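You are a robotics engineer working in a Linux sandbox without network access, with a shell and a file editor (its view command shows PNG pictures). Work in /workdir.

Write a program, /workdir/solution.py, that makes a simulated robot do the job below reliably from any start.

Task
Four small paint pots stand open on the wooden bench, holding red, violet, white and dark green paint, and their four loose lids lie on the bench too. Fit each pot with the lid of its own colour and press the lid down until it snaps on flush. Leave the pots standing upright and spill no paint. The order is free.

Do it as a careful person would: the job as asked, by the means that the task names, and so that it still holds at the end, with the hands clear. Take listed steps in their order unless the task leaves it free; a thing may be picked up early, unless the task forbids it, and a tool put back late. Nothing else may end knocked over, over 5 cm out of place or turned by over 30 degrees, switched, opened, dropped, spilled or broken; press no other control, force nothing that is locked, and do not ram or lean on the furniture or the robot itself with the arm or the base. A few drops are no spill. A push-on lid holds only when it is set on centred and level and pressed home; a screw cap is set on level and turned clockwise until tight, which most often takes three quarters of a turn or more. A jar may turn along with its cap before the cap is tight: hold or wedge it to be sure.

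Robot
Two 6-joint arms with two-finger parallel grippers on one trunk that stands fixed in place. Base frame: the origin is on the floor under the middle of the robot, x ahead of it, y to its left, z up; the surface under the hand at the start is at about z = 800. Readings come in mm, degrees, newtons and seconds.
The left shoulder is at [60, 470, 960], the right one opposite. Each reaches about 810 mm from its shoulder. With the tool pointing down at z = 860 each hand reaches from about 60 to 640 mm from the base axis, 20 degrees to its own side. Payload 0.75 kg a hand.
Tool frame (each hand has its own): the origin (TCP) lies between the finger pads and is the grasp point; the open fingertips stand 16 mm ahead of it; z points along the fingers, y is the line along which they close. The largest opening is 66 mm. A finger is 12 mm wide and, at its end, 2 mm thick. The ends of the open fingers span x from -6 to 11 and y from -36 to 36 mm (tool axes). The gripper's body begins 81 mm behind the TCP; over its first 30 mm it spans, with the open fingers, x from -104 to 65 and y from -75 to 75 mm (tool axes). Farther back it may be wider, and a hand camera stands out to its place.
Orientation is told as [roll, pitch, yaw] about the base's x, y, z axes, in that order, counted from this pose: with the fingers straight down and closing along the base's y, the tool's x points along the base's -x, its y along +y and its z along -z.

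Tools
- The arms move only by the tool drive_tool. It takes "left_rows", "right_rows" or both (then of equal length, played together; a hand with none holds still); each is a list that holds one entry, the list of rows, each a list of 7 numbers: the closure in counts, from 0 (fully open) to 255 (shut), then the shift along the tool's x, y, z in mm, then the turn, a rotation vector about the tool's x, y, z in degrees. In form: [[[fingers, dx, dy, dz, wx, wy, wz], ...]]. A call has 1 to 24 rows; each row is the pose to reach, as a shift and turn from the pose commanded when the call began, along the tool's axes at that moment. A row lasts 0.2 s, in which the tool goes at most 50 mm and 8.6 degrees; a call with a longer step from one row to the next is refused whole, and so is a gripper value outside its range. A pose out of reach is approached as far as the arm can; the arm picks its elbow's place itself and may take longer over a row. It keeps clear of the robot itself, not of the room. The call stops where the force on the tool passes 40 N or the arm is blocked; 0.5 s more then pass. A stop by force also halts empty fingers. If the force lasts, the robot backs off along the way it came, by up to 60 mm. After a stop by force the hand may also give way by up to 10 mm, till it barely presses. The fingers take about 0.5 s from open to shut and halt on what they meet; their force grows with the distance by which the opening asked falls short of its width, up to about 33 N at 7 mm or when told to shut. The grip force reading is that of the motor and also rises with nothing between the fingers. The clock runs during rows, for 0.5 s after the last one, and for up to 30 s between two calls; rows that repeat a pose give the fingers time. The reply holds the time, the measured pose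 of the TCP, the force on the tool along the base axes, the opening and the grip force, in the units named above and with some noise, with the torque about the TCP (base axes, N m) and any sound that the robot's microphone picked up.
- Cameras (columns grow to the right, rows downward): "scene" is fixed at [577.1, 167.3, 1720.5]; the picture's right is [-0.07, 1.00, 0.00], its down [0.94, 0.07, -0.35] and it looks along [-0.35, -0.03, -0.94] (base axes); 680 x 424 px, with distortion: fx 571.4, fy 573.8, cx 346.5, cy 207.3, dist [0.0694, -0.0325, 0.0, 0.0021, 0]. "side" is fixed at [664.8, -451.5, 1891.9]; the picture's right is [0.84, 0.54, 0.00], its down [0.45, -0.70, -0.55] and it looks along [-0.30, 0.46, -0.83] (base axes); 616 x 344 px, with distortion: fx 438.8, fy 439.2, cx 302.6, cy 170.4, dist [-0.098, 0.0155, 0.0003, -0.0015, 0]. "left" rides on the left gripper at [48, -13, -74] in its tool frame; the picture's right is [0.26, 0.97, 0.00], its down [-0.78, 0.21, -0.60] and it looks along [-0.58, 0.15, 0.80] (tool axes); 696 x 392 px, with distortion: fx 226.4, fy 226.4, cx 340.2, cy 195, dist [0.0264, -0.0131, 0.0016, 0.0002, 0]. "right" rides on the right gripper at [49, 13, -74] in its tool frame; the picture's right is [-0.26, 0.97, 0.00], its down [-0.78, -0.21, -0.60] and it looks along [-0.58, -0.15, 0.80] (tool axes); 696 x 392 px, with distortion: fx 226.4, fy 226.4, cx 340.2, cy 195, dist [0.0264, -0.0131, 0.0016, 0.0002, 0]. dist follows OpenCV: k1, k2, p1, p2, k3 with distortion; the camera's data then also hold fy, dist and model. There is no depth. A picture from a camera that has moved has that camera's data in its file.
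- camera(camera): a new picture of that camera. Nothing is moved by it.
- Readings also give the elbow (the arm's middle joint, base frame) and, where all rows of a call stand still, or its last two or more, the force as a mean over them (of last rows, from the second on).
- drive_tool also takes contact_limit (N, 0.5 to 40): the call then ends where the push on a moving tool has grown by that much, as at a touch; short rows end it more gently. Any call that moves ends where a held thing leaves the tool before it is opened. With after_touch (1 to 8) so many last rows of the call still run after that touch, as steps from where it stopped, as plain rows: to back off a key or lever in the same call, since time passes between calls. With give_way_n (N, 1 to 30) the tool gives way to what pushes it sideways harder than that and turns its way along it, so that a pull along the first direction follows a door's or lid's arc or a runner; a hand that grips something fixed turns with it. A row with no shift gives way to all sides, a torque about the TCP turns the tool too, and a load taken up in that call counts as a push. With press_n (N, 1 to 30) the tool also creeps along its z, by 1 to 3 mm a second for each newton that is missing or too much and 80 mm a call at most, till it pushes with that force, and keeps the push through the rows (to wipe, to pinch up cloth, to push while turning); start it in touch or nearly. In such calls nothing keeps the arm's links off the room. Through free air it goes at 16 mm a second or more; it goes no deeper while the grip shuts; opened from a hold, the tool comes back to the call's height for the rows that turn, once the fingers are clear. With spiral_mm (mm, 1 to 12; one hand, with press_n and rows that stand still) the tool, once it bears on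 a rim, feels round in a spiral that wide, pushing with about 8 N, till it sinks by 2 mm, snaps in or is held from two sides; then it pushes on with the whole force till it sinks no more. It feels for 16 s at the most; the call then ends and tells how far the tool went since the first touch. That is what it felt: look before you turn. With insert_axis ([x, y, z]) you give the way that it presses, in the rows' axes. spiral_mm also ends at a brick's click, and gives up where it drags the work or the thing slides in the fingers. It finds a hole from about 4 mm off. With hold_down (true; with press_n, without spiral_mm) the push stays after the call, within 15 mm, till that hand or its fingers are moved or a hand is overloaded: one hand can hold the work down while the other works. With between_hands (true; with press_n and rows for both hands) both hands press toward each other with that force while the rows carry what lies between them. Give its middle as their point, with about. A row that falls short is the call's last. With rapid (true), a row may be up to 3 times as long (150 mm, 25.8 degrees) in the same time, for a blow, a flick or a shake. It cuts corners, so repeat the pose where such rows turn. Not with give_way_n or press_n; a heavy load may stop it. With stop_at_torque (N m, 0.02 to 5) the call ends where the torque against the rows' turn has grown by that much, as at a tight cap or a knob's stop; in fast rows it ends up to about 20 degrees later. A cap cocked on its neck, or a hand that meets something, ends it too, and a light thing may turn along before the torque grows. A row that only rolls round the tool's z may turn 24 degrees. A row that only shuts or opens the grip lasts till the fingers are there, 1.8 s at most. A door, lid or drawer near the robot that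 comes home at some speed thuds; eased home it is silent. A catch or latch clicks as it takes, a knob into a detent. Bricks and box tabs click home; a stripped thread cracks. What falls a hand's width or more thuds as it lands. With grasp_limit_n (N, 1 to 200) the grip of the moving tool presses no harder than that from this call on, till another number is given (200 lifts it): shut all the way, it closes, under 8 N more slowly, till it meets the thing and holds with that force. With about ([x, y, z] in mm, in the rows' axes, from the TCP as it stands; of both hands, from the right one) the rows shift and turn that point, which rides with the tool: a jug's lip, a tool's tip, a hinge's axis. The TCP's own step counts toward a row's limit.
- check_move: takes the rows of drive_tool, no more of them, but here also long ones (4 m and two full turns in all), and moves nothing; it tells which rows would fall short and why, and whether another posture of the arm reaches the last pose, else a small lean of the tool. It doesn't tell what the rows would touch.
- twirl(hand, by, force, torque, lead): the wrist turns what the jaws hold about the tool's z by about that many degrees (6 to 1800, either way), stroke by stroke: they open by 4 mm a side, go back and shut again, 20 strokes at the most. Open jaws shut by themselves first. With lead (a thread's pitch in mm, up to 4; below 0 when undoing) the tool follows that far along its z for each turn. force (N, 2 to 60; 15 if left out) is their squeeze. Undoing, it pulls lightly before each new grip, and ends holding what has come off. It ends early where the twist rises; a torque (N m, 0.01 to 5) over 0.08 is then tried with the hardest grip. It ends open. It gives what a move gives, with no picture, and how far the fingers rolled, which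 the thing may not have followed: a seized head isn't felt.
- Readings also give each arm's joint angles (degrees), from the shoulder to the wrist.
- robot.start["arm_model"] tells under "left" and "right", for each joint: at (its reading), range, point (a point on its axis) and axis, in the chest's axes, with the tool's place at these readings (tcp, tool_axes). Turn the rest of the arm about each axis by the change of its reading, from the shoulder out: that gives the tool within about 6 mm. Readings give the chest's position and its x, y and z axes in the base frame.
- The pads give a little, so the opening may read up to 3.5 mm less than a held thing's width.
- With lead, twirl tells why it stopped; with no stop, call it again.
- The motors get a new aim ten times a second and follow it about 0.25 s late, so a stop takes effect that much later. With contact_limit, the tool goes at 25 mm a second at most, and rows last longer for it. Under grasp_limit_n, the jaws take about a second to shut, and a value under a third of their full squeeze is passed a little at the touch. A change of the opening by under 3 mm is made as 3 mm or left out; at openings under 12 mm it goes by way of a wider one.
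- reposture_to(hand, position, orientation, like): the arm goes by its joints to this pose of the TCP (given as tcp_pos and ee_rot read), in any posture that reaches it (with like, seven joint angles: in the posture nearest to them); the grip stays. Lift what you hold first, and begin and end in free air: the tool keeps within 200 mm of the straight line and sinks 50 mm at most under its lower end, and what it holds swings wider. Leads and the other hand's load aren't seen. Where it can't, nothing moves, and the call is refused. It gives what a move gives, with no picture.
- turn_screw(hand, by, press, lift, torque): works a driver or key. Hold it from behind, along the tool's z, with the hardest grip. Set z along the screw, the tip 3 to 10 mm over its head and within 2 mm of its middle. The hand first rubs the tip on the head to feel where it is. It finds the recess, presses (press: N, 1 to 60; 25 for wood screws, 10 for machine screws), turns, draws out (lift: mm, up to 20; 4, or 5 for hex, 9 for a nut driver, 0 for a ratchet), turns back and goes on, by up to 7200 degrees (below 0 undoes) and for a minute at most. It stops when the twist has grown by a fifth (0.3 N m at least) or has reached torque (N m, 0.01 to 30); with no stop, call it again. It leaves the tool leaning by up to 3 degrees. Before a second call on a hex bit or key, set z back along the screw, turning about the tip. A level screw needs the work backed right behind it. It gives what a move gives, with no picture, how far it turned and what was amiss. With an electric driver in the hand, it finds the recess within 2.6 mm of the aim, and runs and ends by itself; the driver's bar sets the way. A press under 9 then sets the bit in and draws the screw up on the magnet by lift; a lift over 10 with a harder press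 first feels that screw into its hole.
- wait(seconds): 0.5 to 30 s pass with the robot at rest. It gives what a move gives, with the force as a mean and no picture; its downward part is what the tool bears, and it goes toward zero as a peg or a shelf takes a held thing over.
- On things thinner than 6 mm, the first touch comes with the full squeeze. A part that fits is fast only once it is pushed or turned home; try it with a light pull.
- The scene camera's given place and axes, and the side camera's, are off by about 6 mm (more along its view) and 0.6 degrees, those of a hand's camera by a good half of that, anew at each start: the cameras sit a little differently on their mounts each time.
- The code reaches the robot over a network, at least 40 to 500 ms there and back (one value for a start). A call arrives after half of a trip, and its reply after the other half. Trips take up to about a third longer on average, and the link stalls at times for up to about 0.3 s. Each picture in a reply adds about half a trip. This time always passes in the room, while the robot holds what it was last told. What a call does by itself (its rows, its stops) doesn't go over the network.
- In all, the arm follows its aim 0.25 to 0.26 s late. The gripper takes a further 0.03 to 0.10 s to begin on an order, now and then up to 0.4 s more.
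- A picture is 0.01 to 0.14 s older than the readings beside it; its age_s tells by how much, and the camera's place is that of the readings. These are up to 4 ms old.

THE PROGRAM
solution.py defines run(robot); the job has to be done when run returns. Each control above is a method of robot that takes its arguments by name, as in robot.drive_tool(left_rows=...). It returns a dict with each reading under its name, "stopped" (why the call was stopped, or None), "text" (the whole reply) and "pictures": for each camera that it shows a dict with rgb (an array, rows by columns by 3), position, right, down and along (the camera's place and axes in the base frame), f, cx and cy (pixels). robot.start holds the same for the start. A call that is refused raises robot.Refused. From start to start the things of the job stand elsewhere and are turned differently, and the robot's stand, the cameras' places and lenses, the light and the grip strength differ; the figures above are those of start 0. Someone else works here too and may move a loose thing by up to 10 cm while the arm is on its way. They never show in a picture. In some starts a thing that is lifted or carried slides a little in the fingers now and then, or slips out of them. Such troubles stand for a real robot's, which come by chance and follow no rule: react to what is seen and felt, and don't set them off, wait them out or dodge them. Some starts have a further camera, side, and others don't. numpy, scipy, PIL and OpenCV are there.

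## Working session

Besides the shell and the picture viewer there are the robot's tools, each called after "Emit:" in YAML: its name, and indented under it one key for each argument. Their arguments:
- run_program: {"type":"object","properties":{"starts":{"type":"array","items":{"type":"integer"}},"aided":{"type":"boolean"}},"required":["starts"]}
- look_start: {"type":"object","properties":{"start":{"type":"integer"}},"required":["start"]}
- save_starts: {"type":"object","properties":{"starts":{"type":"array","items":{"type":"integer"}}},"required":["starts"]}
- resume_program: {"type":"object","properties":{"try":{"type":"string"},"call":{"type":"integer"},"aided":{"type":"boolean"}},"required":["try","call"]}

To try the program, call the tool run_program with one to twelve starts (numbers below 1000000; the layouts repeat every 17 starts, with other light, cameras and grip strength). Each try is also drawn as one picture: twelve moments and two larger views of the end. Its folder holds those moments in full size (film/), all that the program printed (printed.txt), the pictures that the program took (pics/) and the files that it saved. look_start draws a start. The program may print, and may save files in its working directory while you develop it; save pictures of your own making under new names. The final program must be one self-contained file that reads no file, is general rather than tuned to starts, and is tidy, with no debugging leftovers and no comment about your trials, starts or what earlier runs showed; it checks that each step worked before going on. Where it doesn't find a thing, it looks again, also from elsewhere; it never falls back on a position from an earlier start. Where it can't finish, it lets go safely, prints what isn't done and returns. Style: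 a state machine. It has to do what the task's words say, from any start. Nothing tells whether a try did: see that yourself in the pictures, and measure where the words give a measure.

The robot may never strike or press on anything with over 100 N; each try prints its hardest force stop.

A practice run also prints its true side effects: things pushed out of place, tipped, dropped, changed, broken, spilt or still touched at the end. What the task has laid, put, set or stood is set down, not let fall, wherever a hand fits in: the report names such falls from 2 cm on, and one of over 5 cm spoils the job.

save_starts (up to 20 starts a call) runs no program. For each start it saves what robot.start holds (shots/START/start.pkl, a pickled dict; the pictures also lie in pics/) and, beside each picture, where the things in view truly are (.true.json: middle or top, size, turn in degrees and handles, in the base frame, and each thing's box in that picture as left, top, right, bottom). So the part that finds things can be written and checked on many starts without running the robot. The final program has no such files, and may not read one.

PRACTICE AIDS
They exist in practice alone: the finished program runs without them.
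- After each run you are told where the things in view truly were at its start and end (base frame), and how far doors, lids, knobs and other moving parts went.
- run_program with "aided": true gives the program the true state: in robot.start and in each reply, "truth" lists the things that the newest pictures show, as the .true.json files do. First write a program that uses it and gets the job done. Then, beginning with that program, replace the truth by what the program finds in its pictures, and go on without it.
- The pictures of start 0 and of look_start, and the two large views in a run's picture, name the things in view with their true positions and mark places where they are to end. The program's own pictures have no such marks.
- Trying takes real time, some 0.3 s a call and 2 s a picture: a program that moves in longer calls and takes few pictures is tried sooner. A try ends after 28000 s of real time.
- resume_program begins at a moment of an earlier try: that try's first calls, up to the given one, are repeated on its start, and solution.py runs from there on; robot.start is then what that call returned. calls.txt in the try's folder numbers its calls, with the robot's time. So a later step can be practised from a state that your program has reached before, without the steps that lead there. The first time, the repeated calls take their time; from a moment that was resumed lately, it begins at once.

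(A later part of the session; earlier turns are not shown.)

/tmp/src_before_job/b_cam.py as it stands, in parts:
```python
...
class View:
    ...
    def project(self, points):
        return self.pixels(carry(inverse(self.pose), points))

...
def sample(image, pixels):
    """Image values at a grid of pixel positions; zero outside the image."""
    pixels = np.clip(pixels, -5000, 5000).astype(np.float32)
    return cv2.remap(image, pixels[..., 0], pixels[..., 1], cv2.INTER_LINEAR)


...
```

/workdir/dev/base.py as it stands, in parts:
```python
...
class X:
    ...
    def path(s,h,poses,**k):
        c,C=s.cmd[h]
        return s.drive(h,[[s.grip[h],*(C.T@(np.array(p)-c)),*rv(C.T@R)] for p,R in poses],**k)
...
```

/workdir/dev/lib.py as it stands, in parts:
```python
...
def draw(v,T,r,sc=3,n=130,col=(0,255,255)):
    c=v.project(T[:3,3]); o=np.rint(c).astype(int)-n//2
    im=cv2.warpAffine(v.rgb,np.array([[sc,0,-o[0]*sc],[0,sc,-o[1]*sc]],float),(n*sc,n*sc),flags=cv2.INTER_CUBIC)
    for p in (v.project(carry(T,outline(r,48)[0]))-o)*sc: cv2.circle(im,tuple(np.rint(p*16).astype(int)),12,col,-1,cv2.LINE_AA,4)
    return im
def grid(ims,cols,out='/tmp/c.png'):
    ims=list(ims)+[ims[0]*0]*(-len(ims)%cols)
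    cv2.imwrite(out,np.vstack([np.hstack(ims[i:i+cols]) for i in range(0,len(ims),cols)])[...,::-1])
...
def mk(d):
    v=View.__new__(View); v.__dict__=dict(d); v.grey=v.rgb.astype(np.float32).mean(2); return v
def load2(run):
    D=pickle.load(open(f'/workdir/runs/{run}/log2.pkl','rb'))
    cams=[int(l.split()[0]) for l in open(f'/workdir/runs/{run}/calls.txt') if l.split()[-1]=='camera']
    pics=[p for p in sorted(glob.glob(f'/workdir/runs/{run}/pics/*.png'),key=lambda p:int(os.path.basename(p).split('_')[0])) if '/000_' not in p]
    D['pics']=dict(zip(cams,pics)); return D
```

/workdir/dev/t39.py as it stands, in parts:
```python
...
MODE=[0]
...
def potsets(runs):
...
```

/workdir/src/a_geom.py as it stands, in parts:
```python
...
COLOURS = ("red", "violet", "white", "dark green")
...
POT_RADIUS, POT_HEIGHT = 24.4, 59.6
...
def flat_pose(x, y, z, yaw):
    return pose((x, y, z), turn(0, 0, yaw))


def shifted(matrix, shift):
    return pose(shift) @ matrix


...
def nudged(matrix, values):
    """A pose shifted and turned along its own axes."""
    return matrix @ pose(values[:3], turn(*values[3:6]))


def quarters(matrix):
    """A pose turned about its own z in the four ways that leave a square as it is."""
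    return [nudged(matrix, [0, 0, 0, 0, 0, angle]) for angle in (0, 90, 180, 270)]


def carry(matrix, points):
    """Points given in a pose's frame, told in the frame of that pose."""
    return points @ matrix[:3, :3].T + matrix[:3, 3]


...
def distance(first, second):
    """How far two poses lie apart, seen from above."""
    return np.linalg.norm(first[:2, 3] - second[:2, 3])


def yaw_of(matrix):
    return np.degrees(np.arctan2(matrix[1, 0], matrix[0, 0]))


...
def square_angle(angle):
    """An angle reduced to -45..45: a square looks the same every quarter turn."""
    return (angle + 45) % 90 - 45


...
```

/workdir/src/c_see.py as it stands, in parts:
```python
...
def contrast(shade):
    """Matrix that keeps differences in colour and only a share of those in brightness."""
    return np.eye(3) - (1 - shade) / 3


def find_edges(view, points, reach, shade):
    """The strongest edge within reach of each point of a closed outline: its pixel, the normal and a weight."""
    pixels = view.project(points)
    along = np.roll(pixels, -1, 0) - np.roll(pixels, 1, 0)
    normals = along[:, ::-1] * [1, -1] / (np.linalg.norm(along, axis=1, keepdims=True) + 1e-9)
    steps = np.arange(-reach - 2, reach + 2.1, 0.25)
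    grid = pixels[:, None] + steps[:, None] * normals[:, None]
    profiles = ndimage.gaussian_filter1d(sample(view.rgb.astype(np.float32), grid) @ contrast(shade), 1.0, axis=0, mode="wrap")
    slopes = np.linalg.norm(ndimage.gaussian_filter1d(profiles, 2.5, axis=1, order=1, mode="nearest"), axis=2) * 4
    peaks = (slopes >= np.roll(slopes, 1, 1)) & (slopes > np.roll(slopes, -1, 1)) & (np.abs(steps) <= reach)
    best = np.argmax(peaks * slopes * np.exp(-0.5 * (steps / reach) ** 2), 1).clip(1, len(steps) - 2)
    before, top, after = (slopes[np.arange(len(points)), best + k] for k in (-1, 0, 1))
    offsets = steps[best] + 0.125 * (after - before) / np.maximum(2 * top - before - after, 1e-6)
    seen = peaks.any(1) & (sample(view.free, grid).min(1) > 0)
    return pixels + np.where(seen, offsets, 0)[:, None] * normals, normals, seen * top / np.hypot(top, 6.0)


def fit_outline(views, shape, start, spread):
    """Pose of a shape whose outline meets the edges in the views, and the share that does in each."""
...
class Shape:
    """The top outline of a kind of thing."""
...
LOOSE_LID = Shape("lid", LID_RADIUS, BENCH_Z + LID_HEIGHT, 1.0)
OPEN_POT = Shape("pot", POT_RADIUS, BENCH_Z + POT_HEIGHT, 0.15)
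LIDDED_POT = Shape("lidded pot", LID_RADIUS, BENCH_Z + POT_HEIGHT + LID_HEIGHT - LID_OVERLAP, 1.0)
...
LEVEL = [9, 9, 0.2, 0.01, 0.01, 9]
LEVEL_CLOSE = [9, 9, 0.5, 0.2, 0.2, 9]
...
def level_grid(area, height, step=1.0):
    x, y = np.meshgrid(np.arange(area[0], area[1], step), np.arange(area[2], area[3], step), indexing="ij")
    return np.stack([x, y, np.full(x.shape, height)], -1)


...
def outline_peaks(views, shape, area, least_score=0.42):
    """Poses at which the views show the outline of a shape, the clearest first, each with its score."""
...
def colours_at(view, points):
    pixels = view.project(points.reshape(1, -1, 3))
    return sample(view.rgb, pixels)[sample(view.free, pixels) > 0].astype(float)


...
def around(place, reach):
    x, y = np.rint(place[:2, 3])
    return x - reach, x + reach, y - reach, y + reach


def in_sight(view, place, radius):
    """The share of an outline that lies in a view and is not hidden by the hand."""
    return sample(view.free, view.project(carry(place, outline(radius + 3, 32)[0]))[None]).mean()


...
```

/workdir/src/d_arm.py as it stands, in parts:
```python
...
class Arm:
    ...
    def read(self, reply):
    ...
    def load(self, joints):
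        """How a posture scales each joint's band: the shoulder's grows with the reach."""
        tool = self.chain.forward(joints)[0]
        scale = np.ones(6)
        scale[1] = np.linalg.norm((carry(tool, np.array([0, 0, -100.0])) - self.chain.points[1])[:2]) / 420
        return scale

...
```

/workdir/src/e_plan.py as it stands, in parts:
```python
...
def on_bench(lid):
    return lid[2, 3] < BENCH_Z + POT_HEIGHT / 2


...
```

```bash
cd /workdir/dev; cat > t40.py <<'EOF'
from t39 import *
import t39
# compare: multi-start best share under edge modes; single-view peak scores on / off place
S=defaultdict(list); seen=[]
for run,e,V,P,T in potsets(sys.argv[1:]):
    key=(run,e['colour'],e['hand'])
    if seen.count(key)>=2: continue
    seen.append(key)
    R={}
    for m in (0,1):
        MODE[0]=m
        F=[fit_outline(V,OPEN_POT,nudged(P,[0,0,0,0,0,d]),LEVEL) for d in (-8,0,8)]
        R[m]=max(F,key=lambda f:f[1].sum())
    p=R[1][0]
    sc=[]
    for v in V:
        pk=outline_peaks([v],OPEN_POT,around(p,3),0.0); sc.append(pk[0][1]/in_sight(v,p,POT_RADIUS))
    off=[]
    for d in ((12,0),(0,-20),(-30,20),(60,0),(0,60)):
        q=shifted(p,np.r_[d,0]); v=V[-1]
        if in_sight(v,q,POT_RADIUS)>0.5:
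            pk=outline_peaks([v],OPEN_POT,around(q,3),-1); off.append(pk[0][1]/in_sight(v,q,POT_RADIUS))
    row=[R[0][1].min(),R[1][1].min(),square_angle(yaw_of(R[0][0])-T['yaw']),square_angle(yaw_of(R[1][0])-T['yaw']),distance(R[0][0],R[1][0]),min(sc),max(off or [0])]
    print(run,e['colour'][:3],e['hand'][0],np.array(row))
EOF
time python3 t40.py 019_start2 019_start4 019_start7 020_start0 020_start2 020_start4 020_start7 022_start0 022_start2 023_start5 023_start6 023_start8 023_start10 023_start11 023_start12 2>&1 | sort -k2,2
```

```text
020_start0 dar r [ 0.82  0.81 -0.23 -0.35  0.04  0.82  0.42]
020_start2 dar r [ 0.77  0.76 -0.31 -0.3   0.04  0.84  0.45]
020_start4 dar r [0.86 0.87 0.25 0.24 0.04 0.84 0.37]
020_start7 dar l [ 0.61  0.61 -0.56 -0.76  0.06  0.76  0.2 ]
022_start0 dar r [ 0.77  0.81 -0.36 -0.43  0.04  0.84  0.4 ]
022_start2 dar r [ 0.54  0.62 -0.01  0.04  0.    0.81  0.32]
022_start2 dar r [ 0.76  0.83 -0.2  -0.39  0.04  0.83  0.37]
023_start10 dar r [0.62 0.78 0.46 0.48 0.02 0.77 0.21]
023_start11 dar r [ 0.76  0.8   0.25 -0.13  0.07  0.83  0.33]
023_start12 dar r [ 0.77  0.79 -1.23 -1.37  0.07  0.84  0.42]
023_start12 dar r [ 0.8   0.77 -1.28 -1.47  0.1   0.83  0.39]
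023_start5 dar r [ 0.76  0.86 -0.03 -0.02  0.01  0.84  0.39]
023_start6 dar r [ 0.75  0.73 -0.52 -0.68  0.03  0.84  0.36]
023_start8 dar r [ 0.69  0.75 -0.61 -0.46  0.05  0.83  0.33]
023_start8 dar r [ 0.72  0.8  -0.57 -0.46  0.04  0.83  0.31]
020_start0 red l [0.61 0.67 0.35 0.15 0.01 0.73 0.29]
020_start2 red l [ 0.54  0.59 -0.14  0.28  0.05  0.77  0.34]
020_start4 red l [ 0.5   0.67 -1.48 -0.73  0.04  0.73  0.31]
020_start7 red l [ 0.71  0.67 -0.52 -0.59  0.09  0.75  0.26]
022_start0 red l [ 0.56  0.65 -0.17 -0.01  0.06  0.75  0.35]
022_start0 red l [ 0.65  0.67 -0.01 -0.04  0.02  0.72  0.28]
022_start2 red l [ 0.5   0.56 -0.51 -0.48  0.07  0.77  0.32]
022_start2 red l [ 0.59  0.62 -0.6  -0.29  0.05  0.78  0.38]
023_start10 red l [0.68 0.7  0.54 0.42 0.03 0.73 0.37]
023_start11 red l [ 0.63  0.7  -0.18 -0.21  0.03  0.76  0.39]
023_start12 red l [ 0.36  0.52  0.58 -0.11  0.27  0.68  0.41]
023_start12 red l [0.36 0.51 2.14 0.02 0.25 0.69 0.33]
023_start5 red l [ 0.66  0.69 -0.77 -0.28  0.14  0.78  0.24]
023_start6 red l [0.55 0.58 0.35 0.19 0.06 0.76 0.31]
023_start6 red l [0.6  0.71 0.86 0.9  0.03 0.72 0.3 ]
023_start8 red l [0.68 0.77 0.82 0.96 0.03 0.71 0.32]
023_start8 red l [0.76 0.64 0.61 0.86 0.01 0.78 0.4 ]
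020_start0 vio l [ 0.74  0.76 -0.92 -0.91  0.01  0.83  0.3 ]
020_start2 vio l [ 0.68  0.74 -0.78 -0.65  0.02  0.81  0.24]
020_start4 vio l [ 0.53  0.59 -0.61 -0.54  0.01  0.8   0.39]
020_start7 vio l [ 0.51  0.53 -0.71 -0.73  0.    0.76  0.35]
022_start0 vio l [ 0.74  0.8  -1.11 -1.2   0.02  0.83  0.3 ]
022_start0 vio l [ 0.77  0.79 -0.91 -0.95  0.01  0.83  0.31]
022_start2 vio l [ 0.72  0.74 -0.9  -0.78  0.08  0.81  0.22]
023_start10 vio l [ 0.66  0.78 -0.11 -0.04  0.02  0.81  0.35]
023_start11 vio l [0.75 0.84 0.11 0.17 0.03 0.82 0.34]
023_start12 vio l [ 0.58  0.69 -1.81 -1.77  0.03  0.81  0.31]
023_start5 vio l [ 0.75  0.81 -0.39 -0.4   0.03  0.83  0.27]
023_start6 vio l [0.65 0.71 0.16 0.09 0.02 0.79 0.35]
023_start8 vio l [0.8  0.81 0.62 0.58 0.03 0.82 0.32]
020_start0 whi r [0.67 0.5  0.14 0.03 0.36 0.79 0.3 ]
020_start2 whi r [ 0.54  0.51  0.03 -0.07  0.06  0.7   0.31]
020_start4 whi l [0.65 0.73 0.44 0.39 0.05 0.79 0.2 ]
020_start7 whi l [ 0.71  0.75  0.06 -0.21  0.03  0.77  0.23]
022_start0 whi r [ 0.61  0.46 -0.21 -0.39  0.36  0.74  0.29]
022_start2 whi r [ 0.52  0.5  -0.02 -0.01  0.03  0.71  0.33]
022_start2 whi r [ 0.65  0.66 -0.02  0.23  0.05  0.77  0.24]
023_start10 whi r [ 0.69  0.58 -0.03 -1.    0.5   0.77  0.36]
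023_start11 whi r [0.63 0.59 1.29 0.51 0.25 0.76 0.43]
023_start12 whi l [ 0.54  0.65 -0.56 -0.54  0.05  0.7   0.41]
023_start12 whi l [ 0.63  0.59 -0.48 -0.74  0.11  0.66  0.4 ]
023_start12 whi r [ 0.41  0.46 -0.41 -7.78  0.84  0.68  0.24]
023_start12 whi r [ 0.52  0.54 -1.64 -0.03  0.03  0.73  0.29]
023_start5 whi r [ 0.63  0.74 -0.31 -0.42  0.02  0.71  0.4 ]
023_start6 whi r [ 0.56  0.42 -2.87 -2.18  1.    0.79  0.3 ]
023_start8 whi r [ 0.72  0.72 -0.19  0.24  0.09  0.79  0.34]
023_start8 whi r [0.59 0.6  0.26 0.29 0.12 0.77 0.34]
real	0m41.104s
user	0m38.056s
sys	0m2.909s
```

```bash
cd /workdir/dev; cat > t41.py <<'EOF'
from t39 import *
ims=[]; seen=[]
for run,e,V,P,T in potsets(sys.argv[1:]):
    if e['colour']!='white' or e['hand']!='right' or run in seen: continue
    seen.append(run)
    for m in (0,1):
        MODE[0]=m
        F=[fit_outline(V,OPEN_POT,nudged(P,[0,0,0,0,0,d]),LEVEL) for d in (-8,0,8)]
        p,s=max(F,key=lambda f:f[1].sum()); print(run,m,p[:3,3],s,yaw_of(p),T['yaw'])
        ims+=[draw(v,p,POT_RADIUS,sc=3,n=110,col=(255,0,0)) for v in V]
grid(ims,6)
EOF
python3 t41.py 023_start6 023_start12 023_start10
```

```text
023_start6 0 [489.76 -18.12 860.63] [0.56 0.6  0.58] -34.874549360109285 148.0
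023_start6 1 [490.07 -17.17 860.23] [0.42 0.75 0.73] -34.175634083464985 148.0
023_start12 0 [460.41 -19.38 860.06] [0.41 0.49 0.58] 18.58931983525369 19.0
023_start12 1 [461.04 -18.82 859.96] [0.46 0.47 0.61] 11.21907663295104 19.0
023_start10 0 [498.02  28.77 860.16] [0.71 0.81 0.69] -28.02613427673319 -28.0
023_start10 1 [498.2   29.24 860.18] [0.58 0.76 0.63] -28.997586021191577 -28.0
```

View /tmp/c.png

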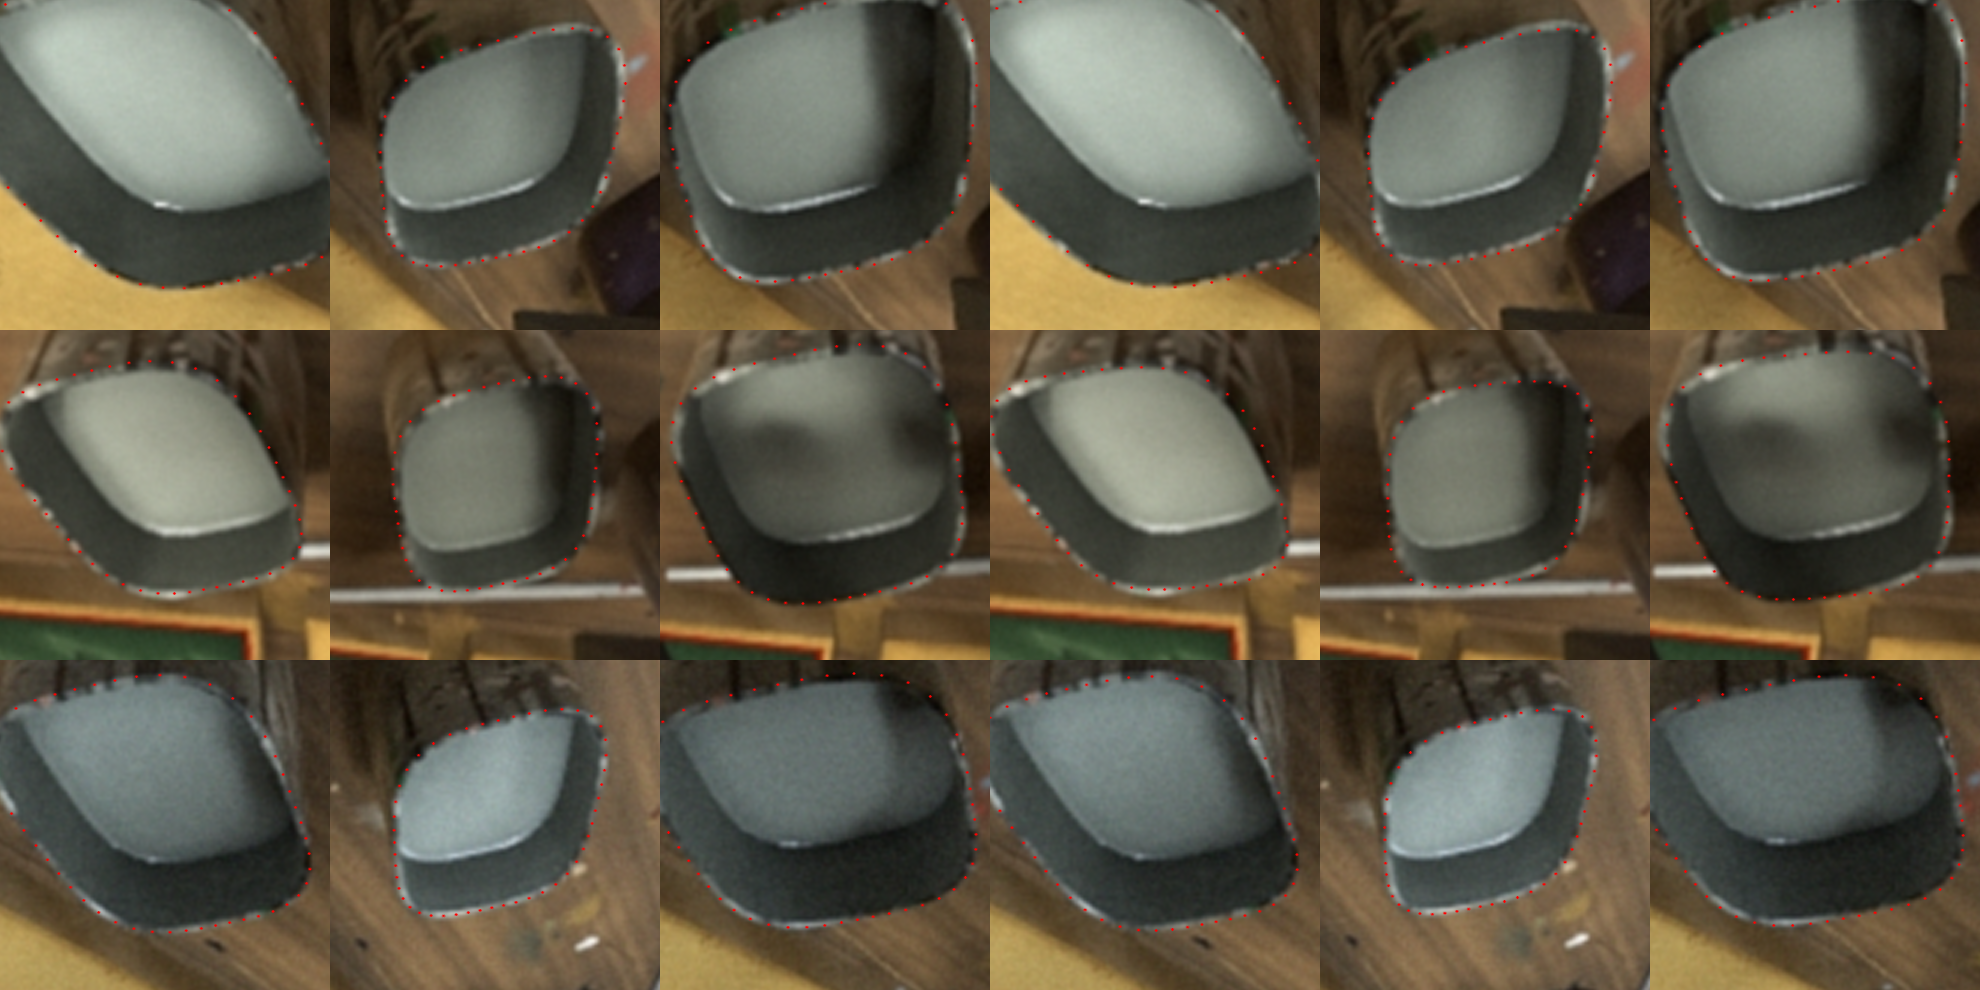

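```bash
cd /workdir/dev; cat > t42.py <<'EOF'
from t39 import *
import lib
def find_edges(view, points, reach, shade):
    pixels = view.project(points)
    along = np.roll(pixels, -1, 0) - np.roll(pixels, 1, 0)
    normals = along[:, ::-1] * [1, -1] / (np.linalg.norm(along, axis=1, keepdims=True) + 1e-9)
    out=np.sign(((pixels-pixels.mean(0))*normals).sum())
    normals*=out
    steps = np.arange(-reach - 2, reach + 2.1, 0.25)
    grid = pixels[:, None] + steps[:, None] * normals[:, None]
    raw=sample(view.rgb.astype(np.float32), grid)
    m=MODE[0]
    if m==1: raw=raw/(raw.mean(1,keepdims=True)+8)*90
    M=contrast(shade)
    if m>=4:
        inner=(pixels.mean(0)+(pixels-pixels.mean(0))*np.linspace(0.6,0.9,4)[:,None,None])
        own=sample(view.rgb.astype(np.float32),inner)[sample(view.free,inner)>0]
        own=np.median(own,0)+1 if len(own) else np.ones(3)
        if m in (4,6):
            a=own/np.linalg.norm(own); M=np.eye(3)-(1-shade)*np.outer(a,a)
        else:
            raw=raw/(own+8)*(own+8).mean()
        raw=raw/(raw.mean((1,2),keepdims=True)+8)*90
    profiles = ndimage.gaussian_filter1d(raw @ M, 1.0, axis=0, mode="wrap")
    d=ndimage.gaussian_filter1d(profiles, 2.5, axis=1, order=1, mode="nearest")*4
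    slopes = np.linalg.norm(d, axis=2)
    if m>=6:
        way=profiles[:,steps>0].mean(1)-profiles[:,steps<0].mean(1)
        way/=np.linalg.norm(way,axis=1,keepdims=True)+1e-6
        slopes=np.maximum((d*way[:,None]).sum(2),0)
    peaks = (slopes >= np.roll(slopes, 1, 1)) & (slopes > np.roll(slopes, -1, 1)) & (np.abs(steps) <= reach)
    best = np.argmax(peaks * slopes * np.exp(-0.5 * (steps / reach) ** 2), 1).clip(1, len(steps) - 2)
    before, top, after = (slopes[np.arange(len(points)), best + k] for k in (-1, 0, 1))
    offsets = steps[best] + 0.125 * (after - before) / np.maximum(2 * top - before - after, 1e-6)
    seen = peaks.any(1) & (sample(view.free, grid).min(1) > 0)
    return pixels + np.where(seen, offsets, 0)[:, None] * normals, normals, seen * top / np.hypot(top, KNEE[0])
KNEE=[6.0]
lib.find_edges=find_edges
def sets():
  if not os.path.exists('/tmp/potsets.pkl'):
    R='020_start0 020_start2 020_start4 020_start7 022_start0 022_start2 023_start5 023_start6 023_start8 023_start10 023_start11 023_start12'.split(); out=[]; seen=[]
    for run,e,V,P,T in potsets(R):
        key=(run,e['colour'],e['hand'])
        if seen.count(key)>=2: continue
        seen.append(key); out.append((run,e['colour'],e['hand'],[v.__dict__ for v in V],P,T))
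    pickle.dump(out,open('/tmp/potsets.pkl','wb'))
  return [(r,c,h,[mk(v) for v in V],P,T) for r,c,h,V,P,T in pickle.load(open('/tmp/potsets.pkl','rb'))]
if __name__=='__main__':
  S=defaultdict(list)
  OPT=((0,0.15,6),(1,0.15,6),(0,0.0,3),(1,0.0,3),(4,0.0,3),(4,0.1,3),(5,0,3),(5,0.1,3),(6,0,3),(7,0,3),(7,0.1,3))
  for run,c,h,V,P,T in sets():
    ps=[]
    for o in OPT:
        MODE[0]=o[0]; KNEE[0]=o[2]; sh=Shape('p',POT_RADIUS,859.6,o[1])
        F=[fit_outline(V,sh,flat_pose(*P[:3,3],T['yaw']+d),LEVEL) for d in (-7,0,7)]
        p,s=max(F,key=lambda f:f[1].sum()); ps.append(p[:3,3])
        singles=[fit_outline([v],sh,p,[9,9,0.01,0.01,0.01,9])[0] for v in V]
        S[o,c].append([s.min(),s.mean(),max(abs(square_angle(yaw_of(f[0])-yaw_of(p))) for f in F),abs(square_angle(yaw_of(p)-T['yaw'])),0,np.sqrt(np.mean([distance(q,p)**2 for q in singles])),p[2,3]-859.6])
    for o,p in zip(OPT,ps): S[o,c][-1][4]=np.linalg.norm((p-np.median(ps,0))[:2])
  print('minshare meanshare yawspread yawerr dcentre singles z   (median / worst)')
  for c in COLOURS:
    for o in OPT:
        a=np.array(S[o,c]); print(c[:3],f'{str(o):14}',len(a),np.median(a,0),np.r_[a[:,:2].min(0),np.abs(a[:,2:]).max(0)])
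EOF
time python3 t42.py
```

```text
minshare meanshare yawspread yawerr dcentre singles z   (median / worst)
red (0, 0.15, 6)   17 [0.59 0.69 0.18 0.52 0.07 0.21 0.11] [0.37 0.46 5.77 1.43 0.2  0.64 0.43]
red (1, 0.15, 6)   17 [0.66 0.74 0.07 0.28 0.02 0.2  0.08] [0.52 0.63 0.27 0.9  0.06 0.66 0.61]
red (0, 0.0, 3)    17 [0.68 0.75 0.21 0.49 0.1  0.21 0.24] [0.47 0.55 5.19 1.56 0.26 0.71 0.58]
red (1, 0.0, 3)    17 [0.71 0.8  0.11 0.33 0.03 0.2  0.11] [0.6  0.68 0.36 0.91 0.1  0.45 0.6 ]
red (4, 0.0, 3)    17 [0.67 0.76 0.07 0.28 0.01 0.2  0.04] [0.5  0.71 0.33 0.91 0.04 0.77 0.72]
red (4, 0.1, 3)    17 [0.67 0.76 0.07 0.32 0.01 0.22 0.04] [0.5  0.72 0.34 0.91 0.04 0.79 0.72]
red (5, 0, 3)      17 [0.7  0.78 0.08 0.28 0.   0.17 0.05] [0.55 0.72 0.21 0.94 0.02 0.74 0.7 ]
red (5, 0.1, 3)    17 [0.7  0.78 0.06 0.27 0.01 0.17 0.06] [0.55 0.73 0.17 0.97 0.01 0.75 0.7 ]
red (6, 0, 3)      17 [0.59 0.71 0.08 0.26 0.02 0.22 0.05] [0.47 0.66 0.51 1.14 0.05 0.8  0.76]
red (7, 0, 3)      17 [0.63 0.73 0.07 0.3  0.02 0.17 0.07] [0.51 0.67 0.43 1.14 0.03 0.77 0.72]
red (7, 0.1, 3)    17 [0.63 0.73 0.05 0.3  0.02 0.17 0.07] [0.51 0.67 0.45 1.11 0.04 0.77 0.73]
vio (0, 0.15, 6)   13 [0.72 0.77 0.03 0.71 0.04 0.17 0.11] [0.51 0.64 0.05 1.82 0.14 0.6  0.5 ]
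vio (1, 0.15, 6)   13 [0.76 0.83 0.03 0.64 0.05 0.16 0.26] [0.53 0.71 0.26 1.66 0.14 0.34 0.61]
vio (0, 0.0, 3)    13 [0.83 0.88 0.02 0.72 0.06 0.12 0.19] [0.6  0.74 0.04 1.81 0.09 0.31 0.64]
vio (1, 0.0, 3)    13 [0.83 0.88 0.05 0.69 0.07 0.15 0.36] [0.59 0.74 0.55 1.46 0.27 0.32 0.84]
vio (4, 0.0, 3)    13 [ 0.6   0.76  0.03  0.9   0.01  0.29 -0.02] [0.48 0.6  0.15 2.09 0.04 0.87 0.57]
vio (4, 0.1, 3)    13 [ 0.6   0.77  0.04  0.92  0.02  0.23 -0.02] [0.48 0.62 0.15 2.13 0.04 0.83 0.6 ]
vio (5, 0, 3)      13 [0.65 0.78 0.03 0.77 0.01 0.2  0.01] [0.49 0.6  0.18 2.14 0.02 0.81 0.55]
vio (5, 0.1, 3)    13 [ 0.65  0.79  0.03  0.65  0.01  0.19 -0.01] [0.53 0.63 0.1  2.18 0.02 0.6  0.6 ]
vio (6, 0, 3)      13 [ 0.57  0.74  0.03  0.9   0.01  0.29 -0.03] [0.44 0.59 0.15 2.03 0.04 0.89 0.57]
vio (7, 0, 3)      13 [0.66 0.77 0.03 0.83 0.   0.18 0.  ] [0.51 0.61 0.18 2.03 0.03 0.84 0.6 ]
vio (7, 0.1, 3)    13 [ 0.67  0.77  0.02  0.76  0.01  0.2  -0.02] [0.48 0.63 0.09 2.02 0.03 0.85 0.62]
whi (0, 0.15, 6)   17 [0.63 0.7  0.13 0.26 0.06 0.22 0.56] [0.42 0.49 4.12 0.98 0.42 1.03 1.27]
whi (1, 0.15, 6)   17 [0.59 0.66 0.41 0.34 0.1  0.25 0.63] [0.43 0.51 6.93 7.56 1.54 0.94 1.08]
whi (0, 0.0, 3)    17 [0.76 0.81 0.09 0.37 0.03 0.17 0.65] [0.44 0.55 0.5  1.64 0.09 0.47 1.41]
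whi (1, 0.0, 3)    17 [0.69 0.78 0.23 0.37 0.08 0.2  0.82] [0.29 0.51 3.45 2.03 0.28 0.86 1.3 ]
whi (4, 0.0, 3)    17 [0.74 0.81 0.08 0.38 0.01 0.2  0.57] [0.4  0.63 0.79 1.48 0.07 0.52 1.44]
whi (4, 0.1, 3)    17 [0.81 0.86 0.07 0.25 0.02 0.22 0.61] [0.49 0.65 2.22 1.33 0.06 0.99 1.44]
whi (5, 0, 3)      17 [0.75 0.81 0.08 0.38 0.02 0.21 0.59] [0.41 0.63 0.8  1.46 0.07 0.51 1.44]
whi (5, 0.1, 3)    17 [0.83 0.86 0.07 0.28 0.02 0.21 0.61] [0.5  0.65 2.18 1.25 0.06 1.   1.45]
whi (6, 0, 3)      17 [0.74 0.81 0.08 0.36 0.02 0.21 0.54] [0.41 0.63 0.86 1.44 0.07 0.51 1.44]
whi (7, 0, 3)      17 [0.74 0.81 0.08 0.35 0.01 0.21 0.57] [0.41 0.62 0.82 1.46 0.06 0.5  1.44]
whi (7, 0.1, 3)    17 [0.82 0.85 0.08 0.38 0.02 0.18 0.59] [0.54 0.68 1.26 1.2  0.05 0.96 1.42]
dar (0, 0.15, 6)   15 [0.76 0.79 0.02 0.34 0.06 0.13 0.23] [0.54 0.71 0.04 1.29 0.19 0.24 0.47]
dar (1, 0.15, 6)   15 [0.8  0.82 0.03 0.42 0.1  0.13 0.28] [0.61 0.71 0.11 1.46 0.22 0.26 0.57]
dar (0, 0.0, 3)    15 [0.88 0.91 0.03 0.41 0.11 0.12 0.3 ] [0.63 0.75 0.07 1.52 0.16 0.23 0.58]
dar (1, 0.0, 3)    15 [0.74 0.78 0.07 0.3  0.27 0.19 0.48] [0.43 0.65 0.28 1.48 0.45 0.61 0.76]
dar (4, 0.0, 3)    15 [0.76 0.85 0.02 0.39 0.02 0.15 0.05] [0.47 0.65 0.09 1.14 0.18 0.41 0.51]
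dar (4, 0.1, 3)    15 [0.75 0.85 0.03 0.39 0.03 0.15 0.05] [0.47 0.65 0.22 1.16 0.22 0.38 0.51]
dar (5, 0, 3)      15 [0.82 0.88 0.03 0.36 0.01 0.14 0.08] [0.54 0.67 0.06 1.14 0.11 0.21 0.49]
dar (5, 0.1, 3)    15 [0.82 0.87 0.02 0.36 0.   0.15 0.05] [0.54 0.67 0.06 1.14 0.11 0.21 0.49]
dar (6, 0, 3)      15 [0.74 0.84 0.02 0.42 0.03 0.15 0.01] [0.48 0.61 0.3  1.13 0.13 0.4  0.5 ]
dar (7, 0, 3)      15 [0.81 0.87 0.02 0.29 0.01 0.14 0.04] [0.5  0.61 0.08 1.17 0.05 0.22 0.49]
dar (7, 0.1, 3)    15 [0.81 0.87 0.03 0.29 0.01 0.15 0.03] [0.49 0.61 0.14 1.17 0.05 0.22 0.49]
real	2m19.090s
user	2m16.873s
sys	0m2.243s
```

```bash
cd /workdir; cp -r src src_bak2; python3 - <<'EOF'
import re
p='/workdir/src/c_see.py'; s=open(p).read()
old=s[s.index('def find_edges'):s.index('    slopes = np.linalg.norm(ndimage.gaussian_filter1d(profiles')]
new='''def find_edges(view, points, reach, shade):
    """The strongest edge within reach of each point of a closed outline: its pixel, the normal and a weight.

    Colours are counted from the one inside the outline, so light and shadow on the thing itself change only the brightness.
    """
    pixels = view.project(points)
    along = np.roll(pixels, -1, 0) - np.roll(pixels, 1, 0)
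    normals = along[:, ::-1] * [1, -1] / (np.linalg.norm(along, axis=1, keepdims=True) + 1e-9)
    steps = np.arange(-reach - 2, reach + 2.1, 0.25)
    grid = pixels[:, None] + steps[:, None] * normals[:, None]
    inside = colours_at(view, np.array([part * points + (1 - part) * points.mean(0) for part in (0.6, 0.7, 0.8, 0.9)]))
    own = np.median(inside, 0) + 9 if len(inside) else np.ones(3)
    colours = sample(view.rgb.astype(np.float32), grid) * own.mean() / own
    colours *= 90 / (colours.mean((1, 2), keepdims=True) + 8)
    profiles = ndimage.gaussian_filter1d(colours @ contrast(shade), 1.0, axis=0, mode="wrap")
'''
s=s.replace(old,new).replace('np.hypot(top, 6.0)','np.hypot(top, 3.0)').replace('BENCH_Z + POT_HEIGHT, 0.15)','BENCH_Z + POT_HEIGHT, 0.0)')
open(p,'w').write(s)
EOF
cat dev/t27.py; cat dev/t36.py
```

```text
from lib import *
# pre-grasp views: recognition, and level outline fits
for run in sys.argv[1:]:
    D=load2(run); faces={}
    for e in D['log']:
        if e['kind']=='look' and e['state']=='grasp' and e['grip'] is None:
            v=mk(e['view']); c=e['colour']; g=e['goal']; T=e['truth'][c+' pot lid']
            flat=flat_pose(g[0,3]+1,g[1,3]-1,807 if g[2,3]<830 else 863,yaw_of(g)+2)
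            p,sh=fit_outline([v],LID_RADIUS,flat,LEVEL_CLOSE); p2,sh2=fit_outline([v],LID_RADIUS,flat,LEVEL)
            s=f"{e['n']} {c[:3]} {e['hand'][0]} Tz {T['centre'][2]} tilt {T.get('tilt')} close {pose_gap(g,p)[:2]} z{p[2,3]:.1f} {sh[0]:.2f} level {pose_gap(g,p2)[:2]} z{p2[2,3]:.1f} {sh2[0]:.2f} sight {in_sight(v,flat,LID_RADIUS):.2f}"
            if c in faces:
                t=time.time(); L=[]; f0=LidFace.fit
                def f(s_,*a): r=f0(s_,*a); L.append(round(float(r[1]),2)); return r
                LidFace.fit=f; fa,pl=recognise(faces[c],v,flat,8); LidFace.fit=f0
                s+=f" rec {L} {None if pl is None else pose_gap(flat_pose(*g[:2,3],0,yaw_of(g)),pl).round(1)} {time.time()-t:.1f}s"
            else: faces[c]=[LidFace(v,q) for q in quarters(p)]
            print(s)
from lib import *
# initial surveys and pre-grasp views against the truth
for run in sys.argv[1:]:
    D=load2(run); L=[e for e in D['log'] if e['kind']=='look']; B=Bench()
    for h in HANDS:
        g=[e for e in L if e['state']=='prepare' and e['hand']==h]; nx=[e for e in L if e['hand']==h and e['n']>g[-1]['n']]
        if not nx: continue
        ch=Chain(D['start'],h); cal=Calibration(ch,inverse(ch.tool)@View(D['start']['pictures'][h]).pose); cal.values=nx[0]['values']
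        V=[mk(e['view']) for e in g]
        for v in V: v.pose=cal.tool(v.joints)@cal.seat()
        B.views[h]=V; T=g[-1]['truth']
    S=[s for V in B.views.values() for s in find_things(V,BENCH_AREA)]
    B.note_surveys()
    print(run,' '.join(f'{s.shape.name[:3]}{len(s.shape.name)}/{str(s.colour)[:3]}{s.score:.2f}' for s in S))
    print('   err',[round(float(np.linalg.norm(K[c][:2,3]-T[c+n]['centre'][:2])),1) if c in K else None for K,n in ((B.pots,' paint pot'),(B.lids,' pot lid')) for c in COLOURS],'decoys',[d[:2,3].tolist() for d in B.decoys])
    for e in L:
        if e['state']=='grasp' and e['grip'] is None and on_bench(e['goal']):
            v=mk(e['view']); g=nudged(e['goal'],[4,-5,0,0,0,6]); pk=outline_peaks([v],LOOSE_LID,around(g,10),0.2); r=measure_lid(v,g,LEVEL_CLOSE)
            print('     ',e['n'],e['colour'][:3],e['truth'][e['colour']+' pot lid']['tilt'],f'{pk[0][1]:.2f}',pose_gap(e['goal'],r).round(1))
```

```bash
cd /workdir/dev; cat > t43.py <<'EOF'
from lib import *
# all pre-grasp views
def pregrasps():
  if not os.path.exists('/tmp/pre.pkl'):
    out=[]
    for run in '020_start0 020_start2 020_start4 020_start7 022_start0 022_start2 023_start5 023_start6 023_start8 023_start10 023_start11 023_start12'.split():
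        for e in load2(run)['log']:
            if e['kind']=='look' and e['state']=='grasp' and e['grip'] is None: out.append((run,e))
    pickle.dump(out,open('/tmp/pre.pkl','wb'))
  return pickle.load(open('/tmp/pre.pkl','rb'))
def rect(v,p,r=34,st=0.4): return sample(v.rgb,v.project(carry(p,level_grid((-r,r,-r,r),0.0,st))))
if __name__=='__main__':
  ims=[]
  for run,e in pregrasps():
    v=mk(e['view']); g=e['goal']; T=e['truth'][e['colour']+' pot lid']
    if not on_bench(g): continue
    pk=outline_peaks([v],LOOSE_LID,around(g,10),0.2)
    if not pk: continue
    p,sh=fit_outline([v],LOOSE_LID,pk[0][0],LEVEL_CLOSE)
    p=min(quarters(p),key=lambda q:abs((yaw_of(q)-T['yaw']+180)%360-180))
    im=rect(v,p); cv2.putText(im,f"{run[2]}_{run[9:]} {e['n']} {T['tilt']}",(2,11),0,0.4,(0,255,255)); cv2.putText(im,f"{sh[0]:.2f} {p[2,3]:.1f} {square_angle(yaw_of(p)-T['yaw']):.1f}",(2,166),0,0.4,(0,255,255)); ims.append((e['colour'],im))
  grid([im for c,im in sorted(ims,key=lambda x:x[0])],11)
EOF
python3 t43.py
```

```text
(no output)
```

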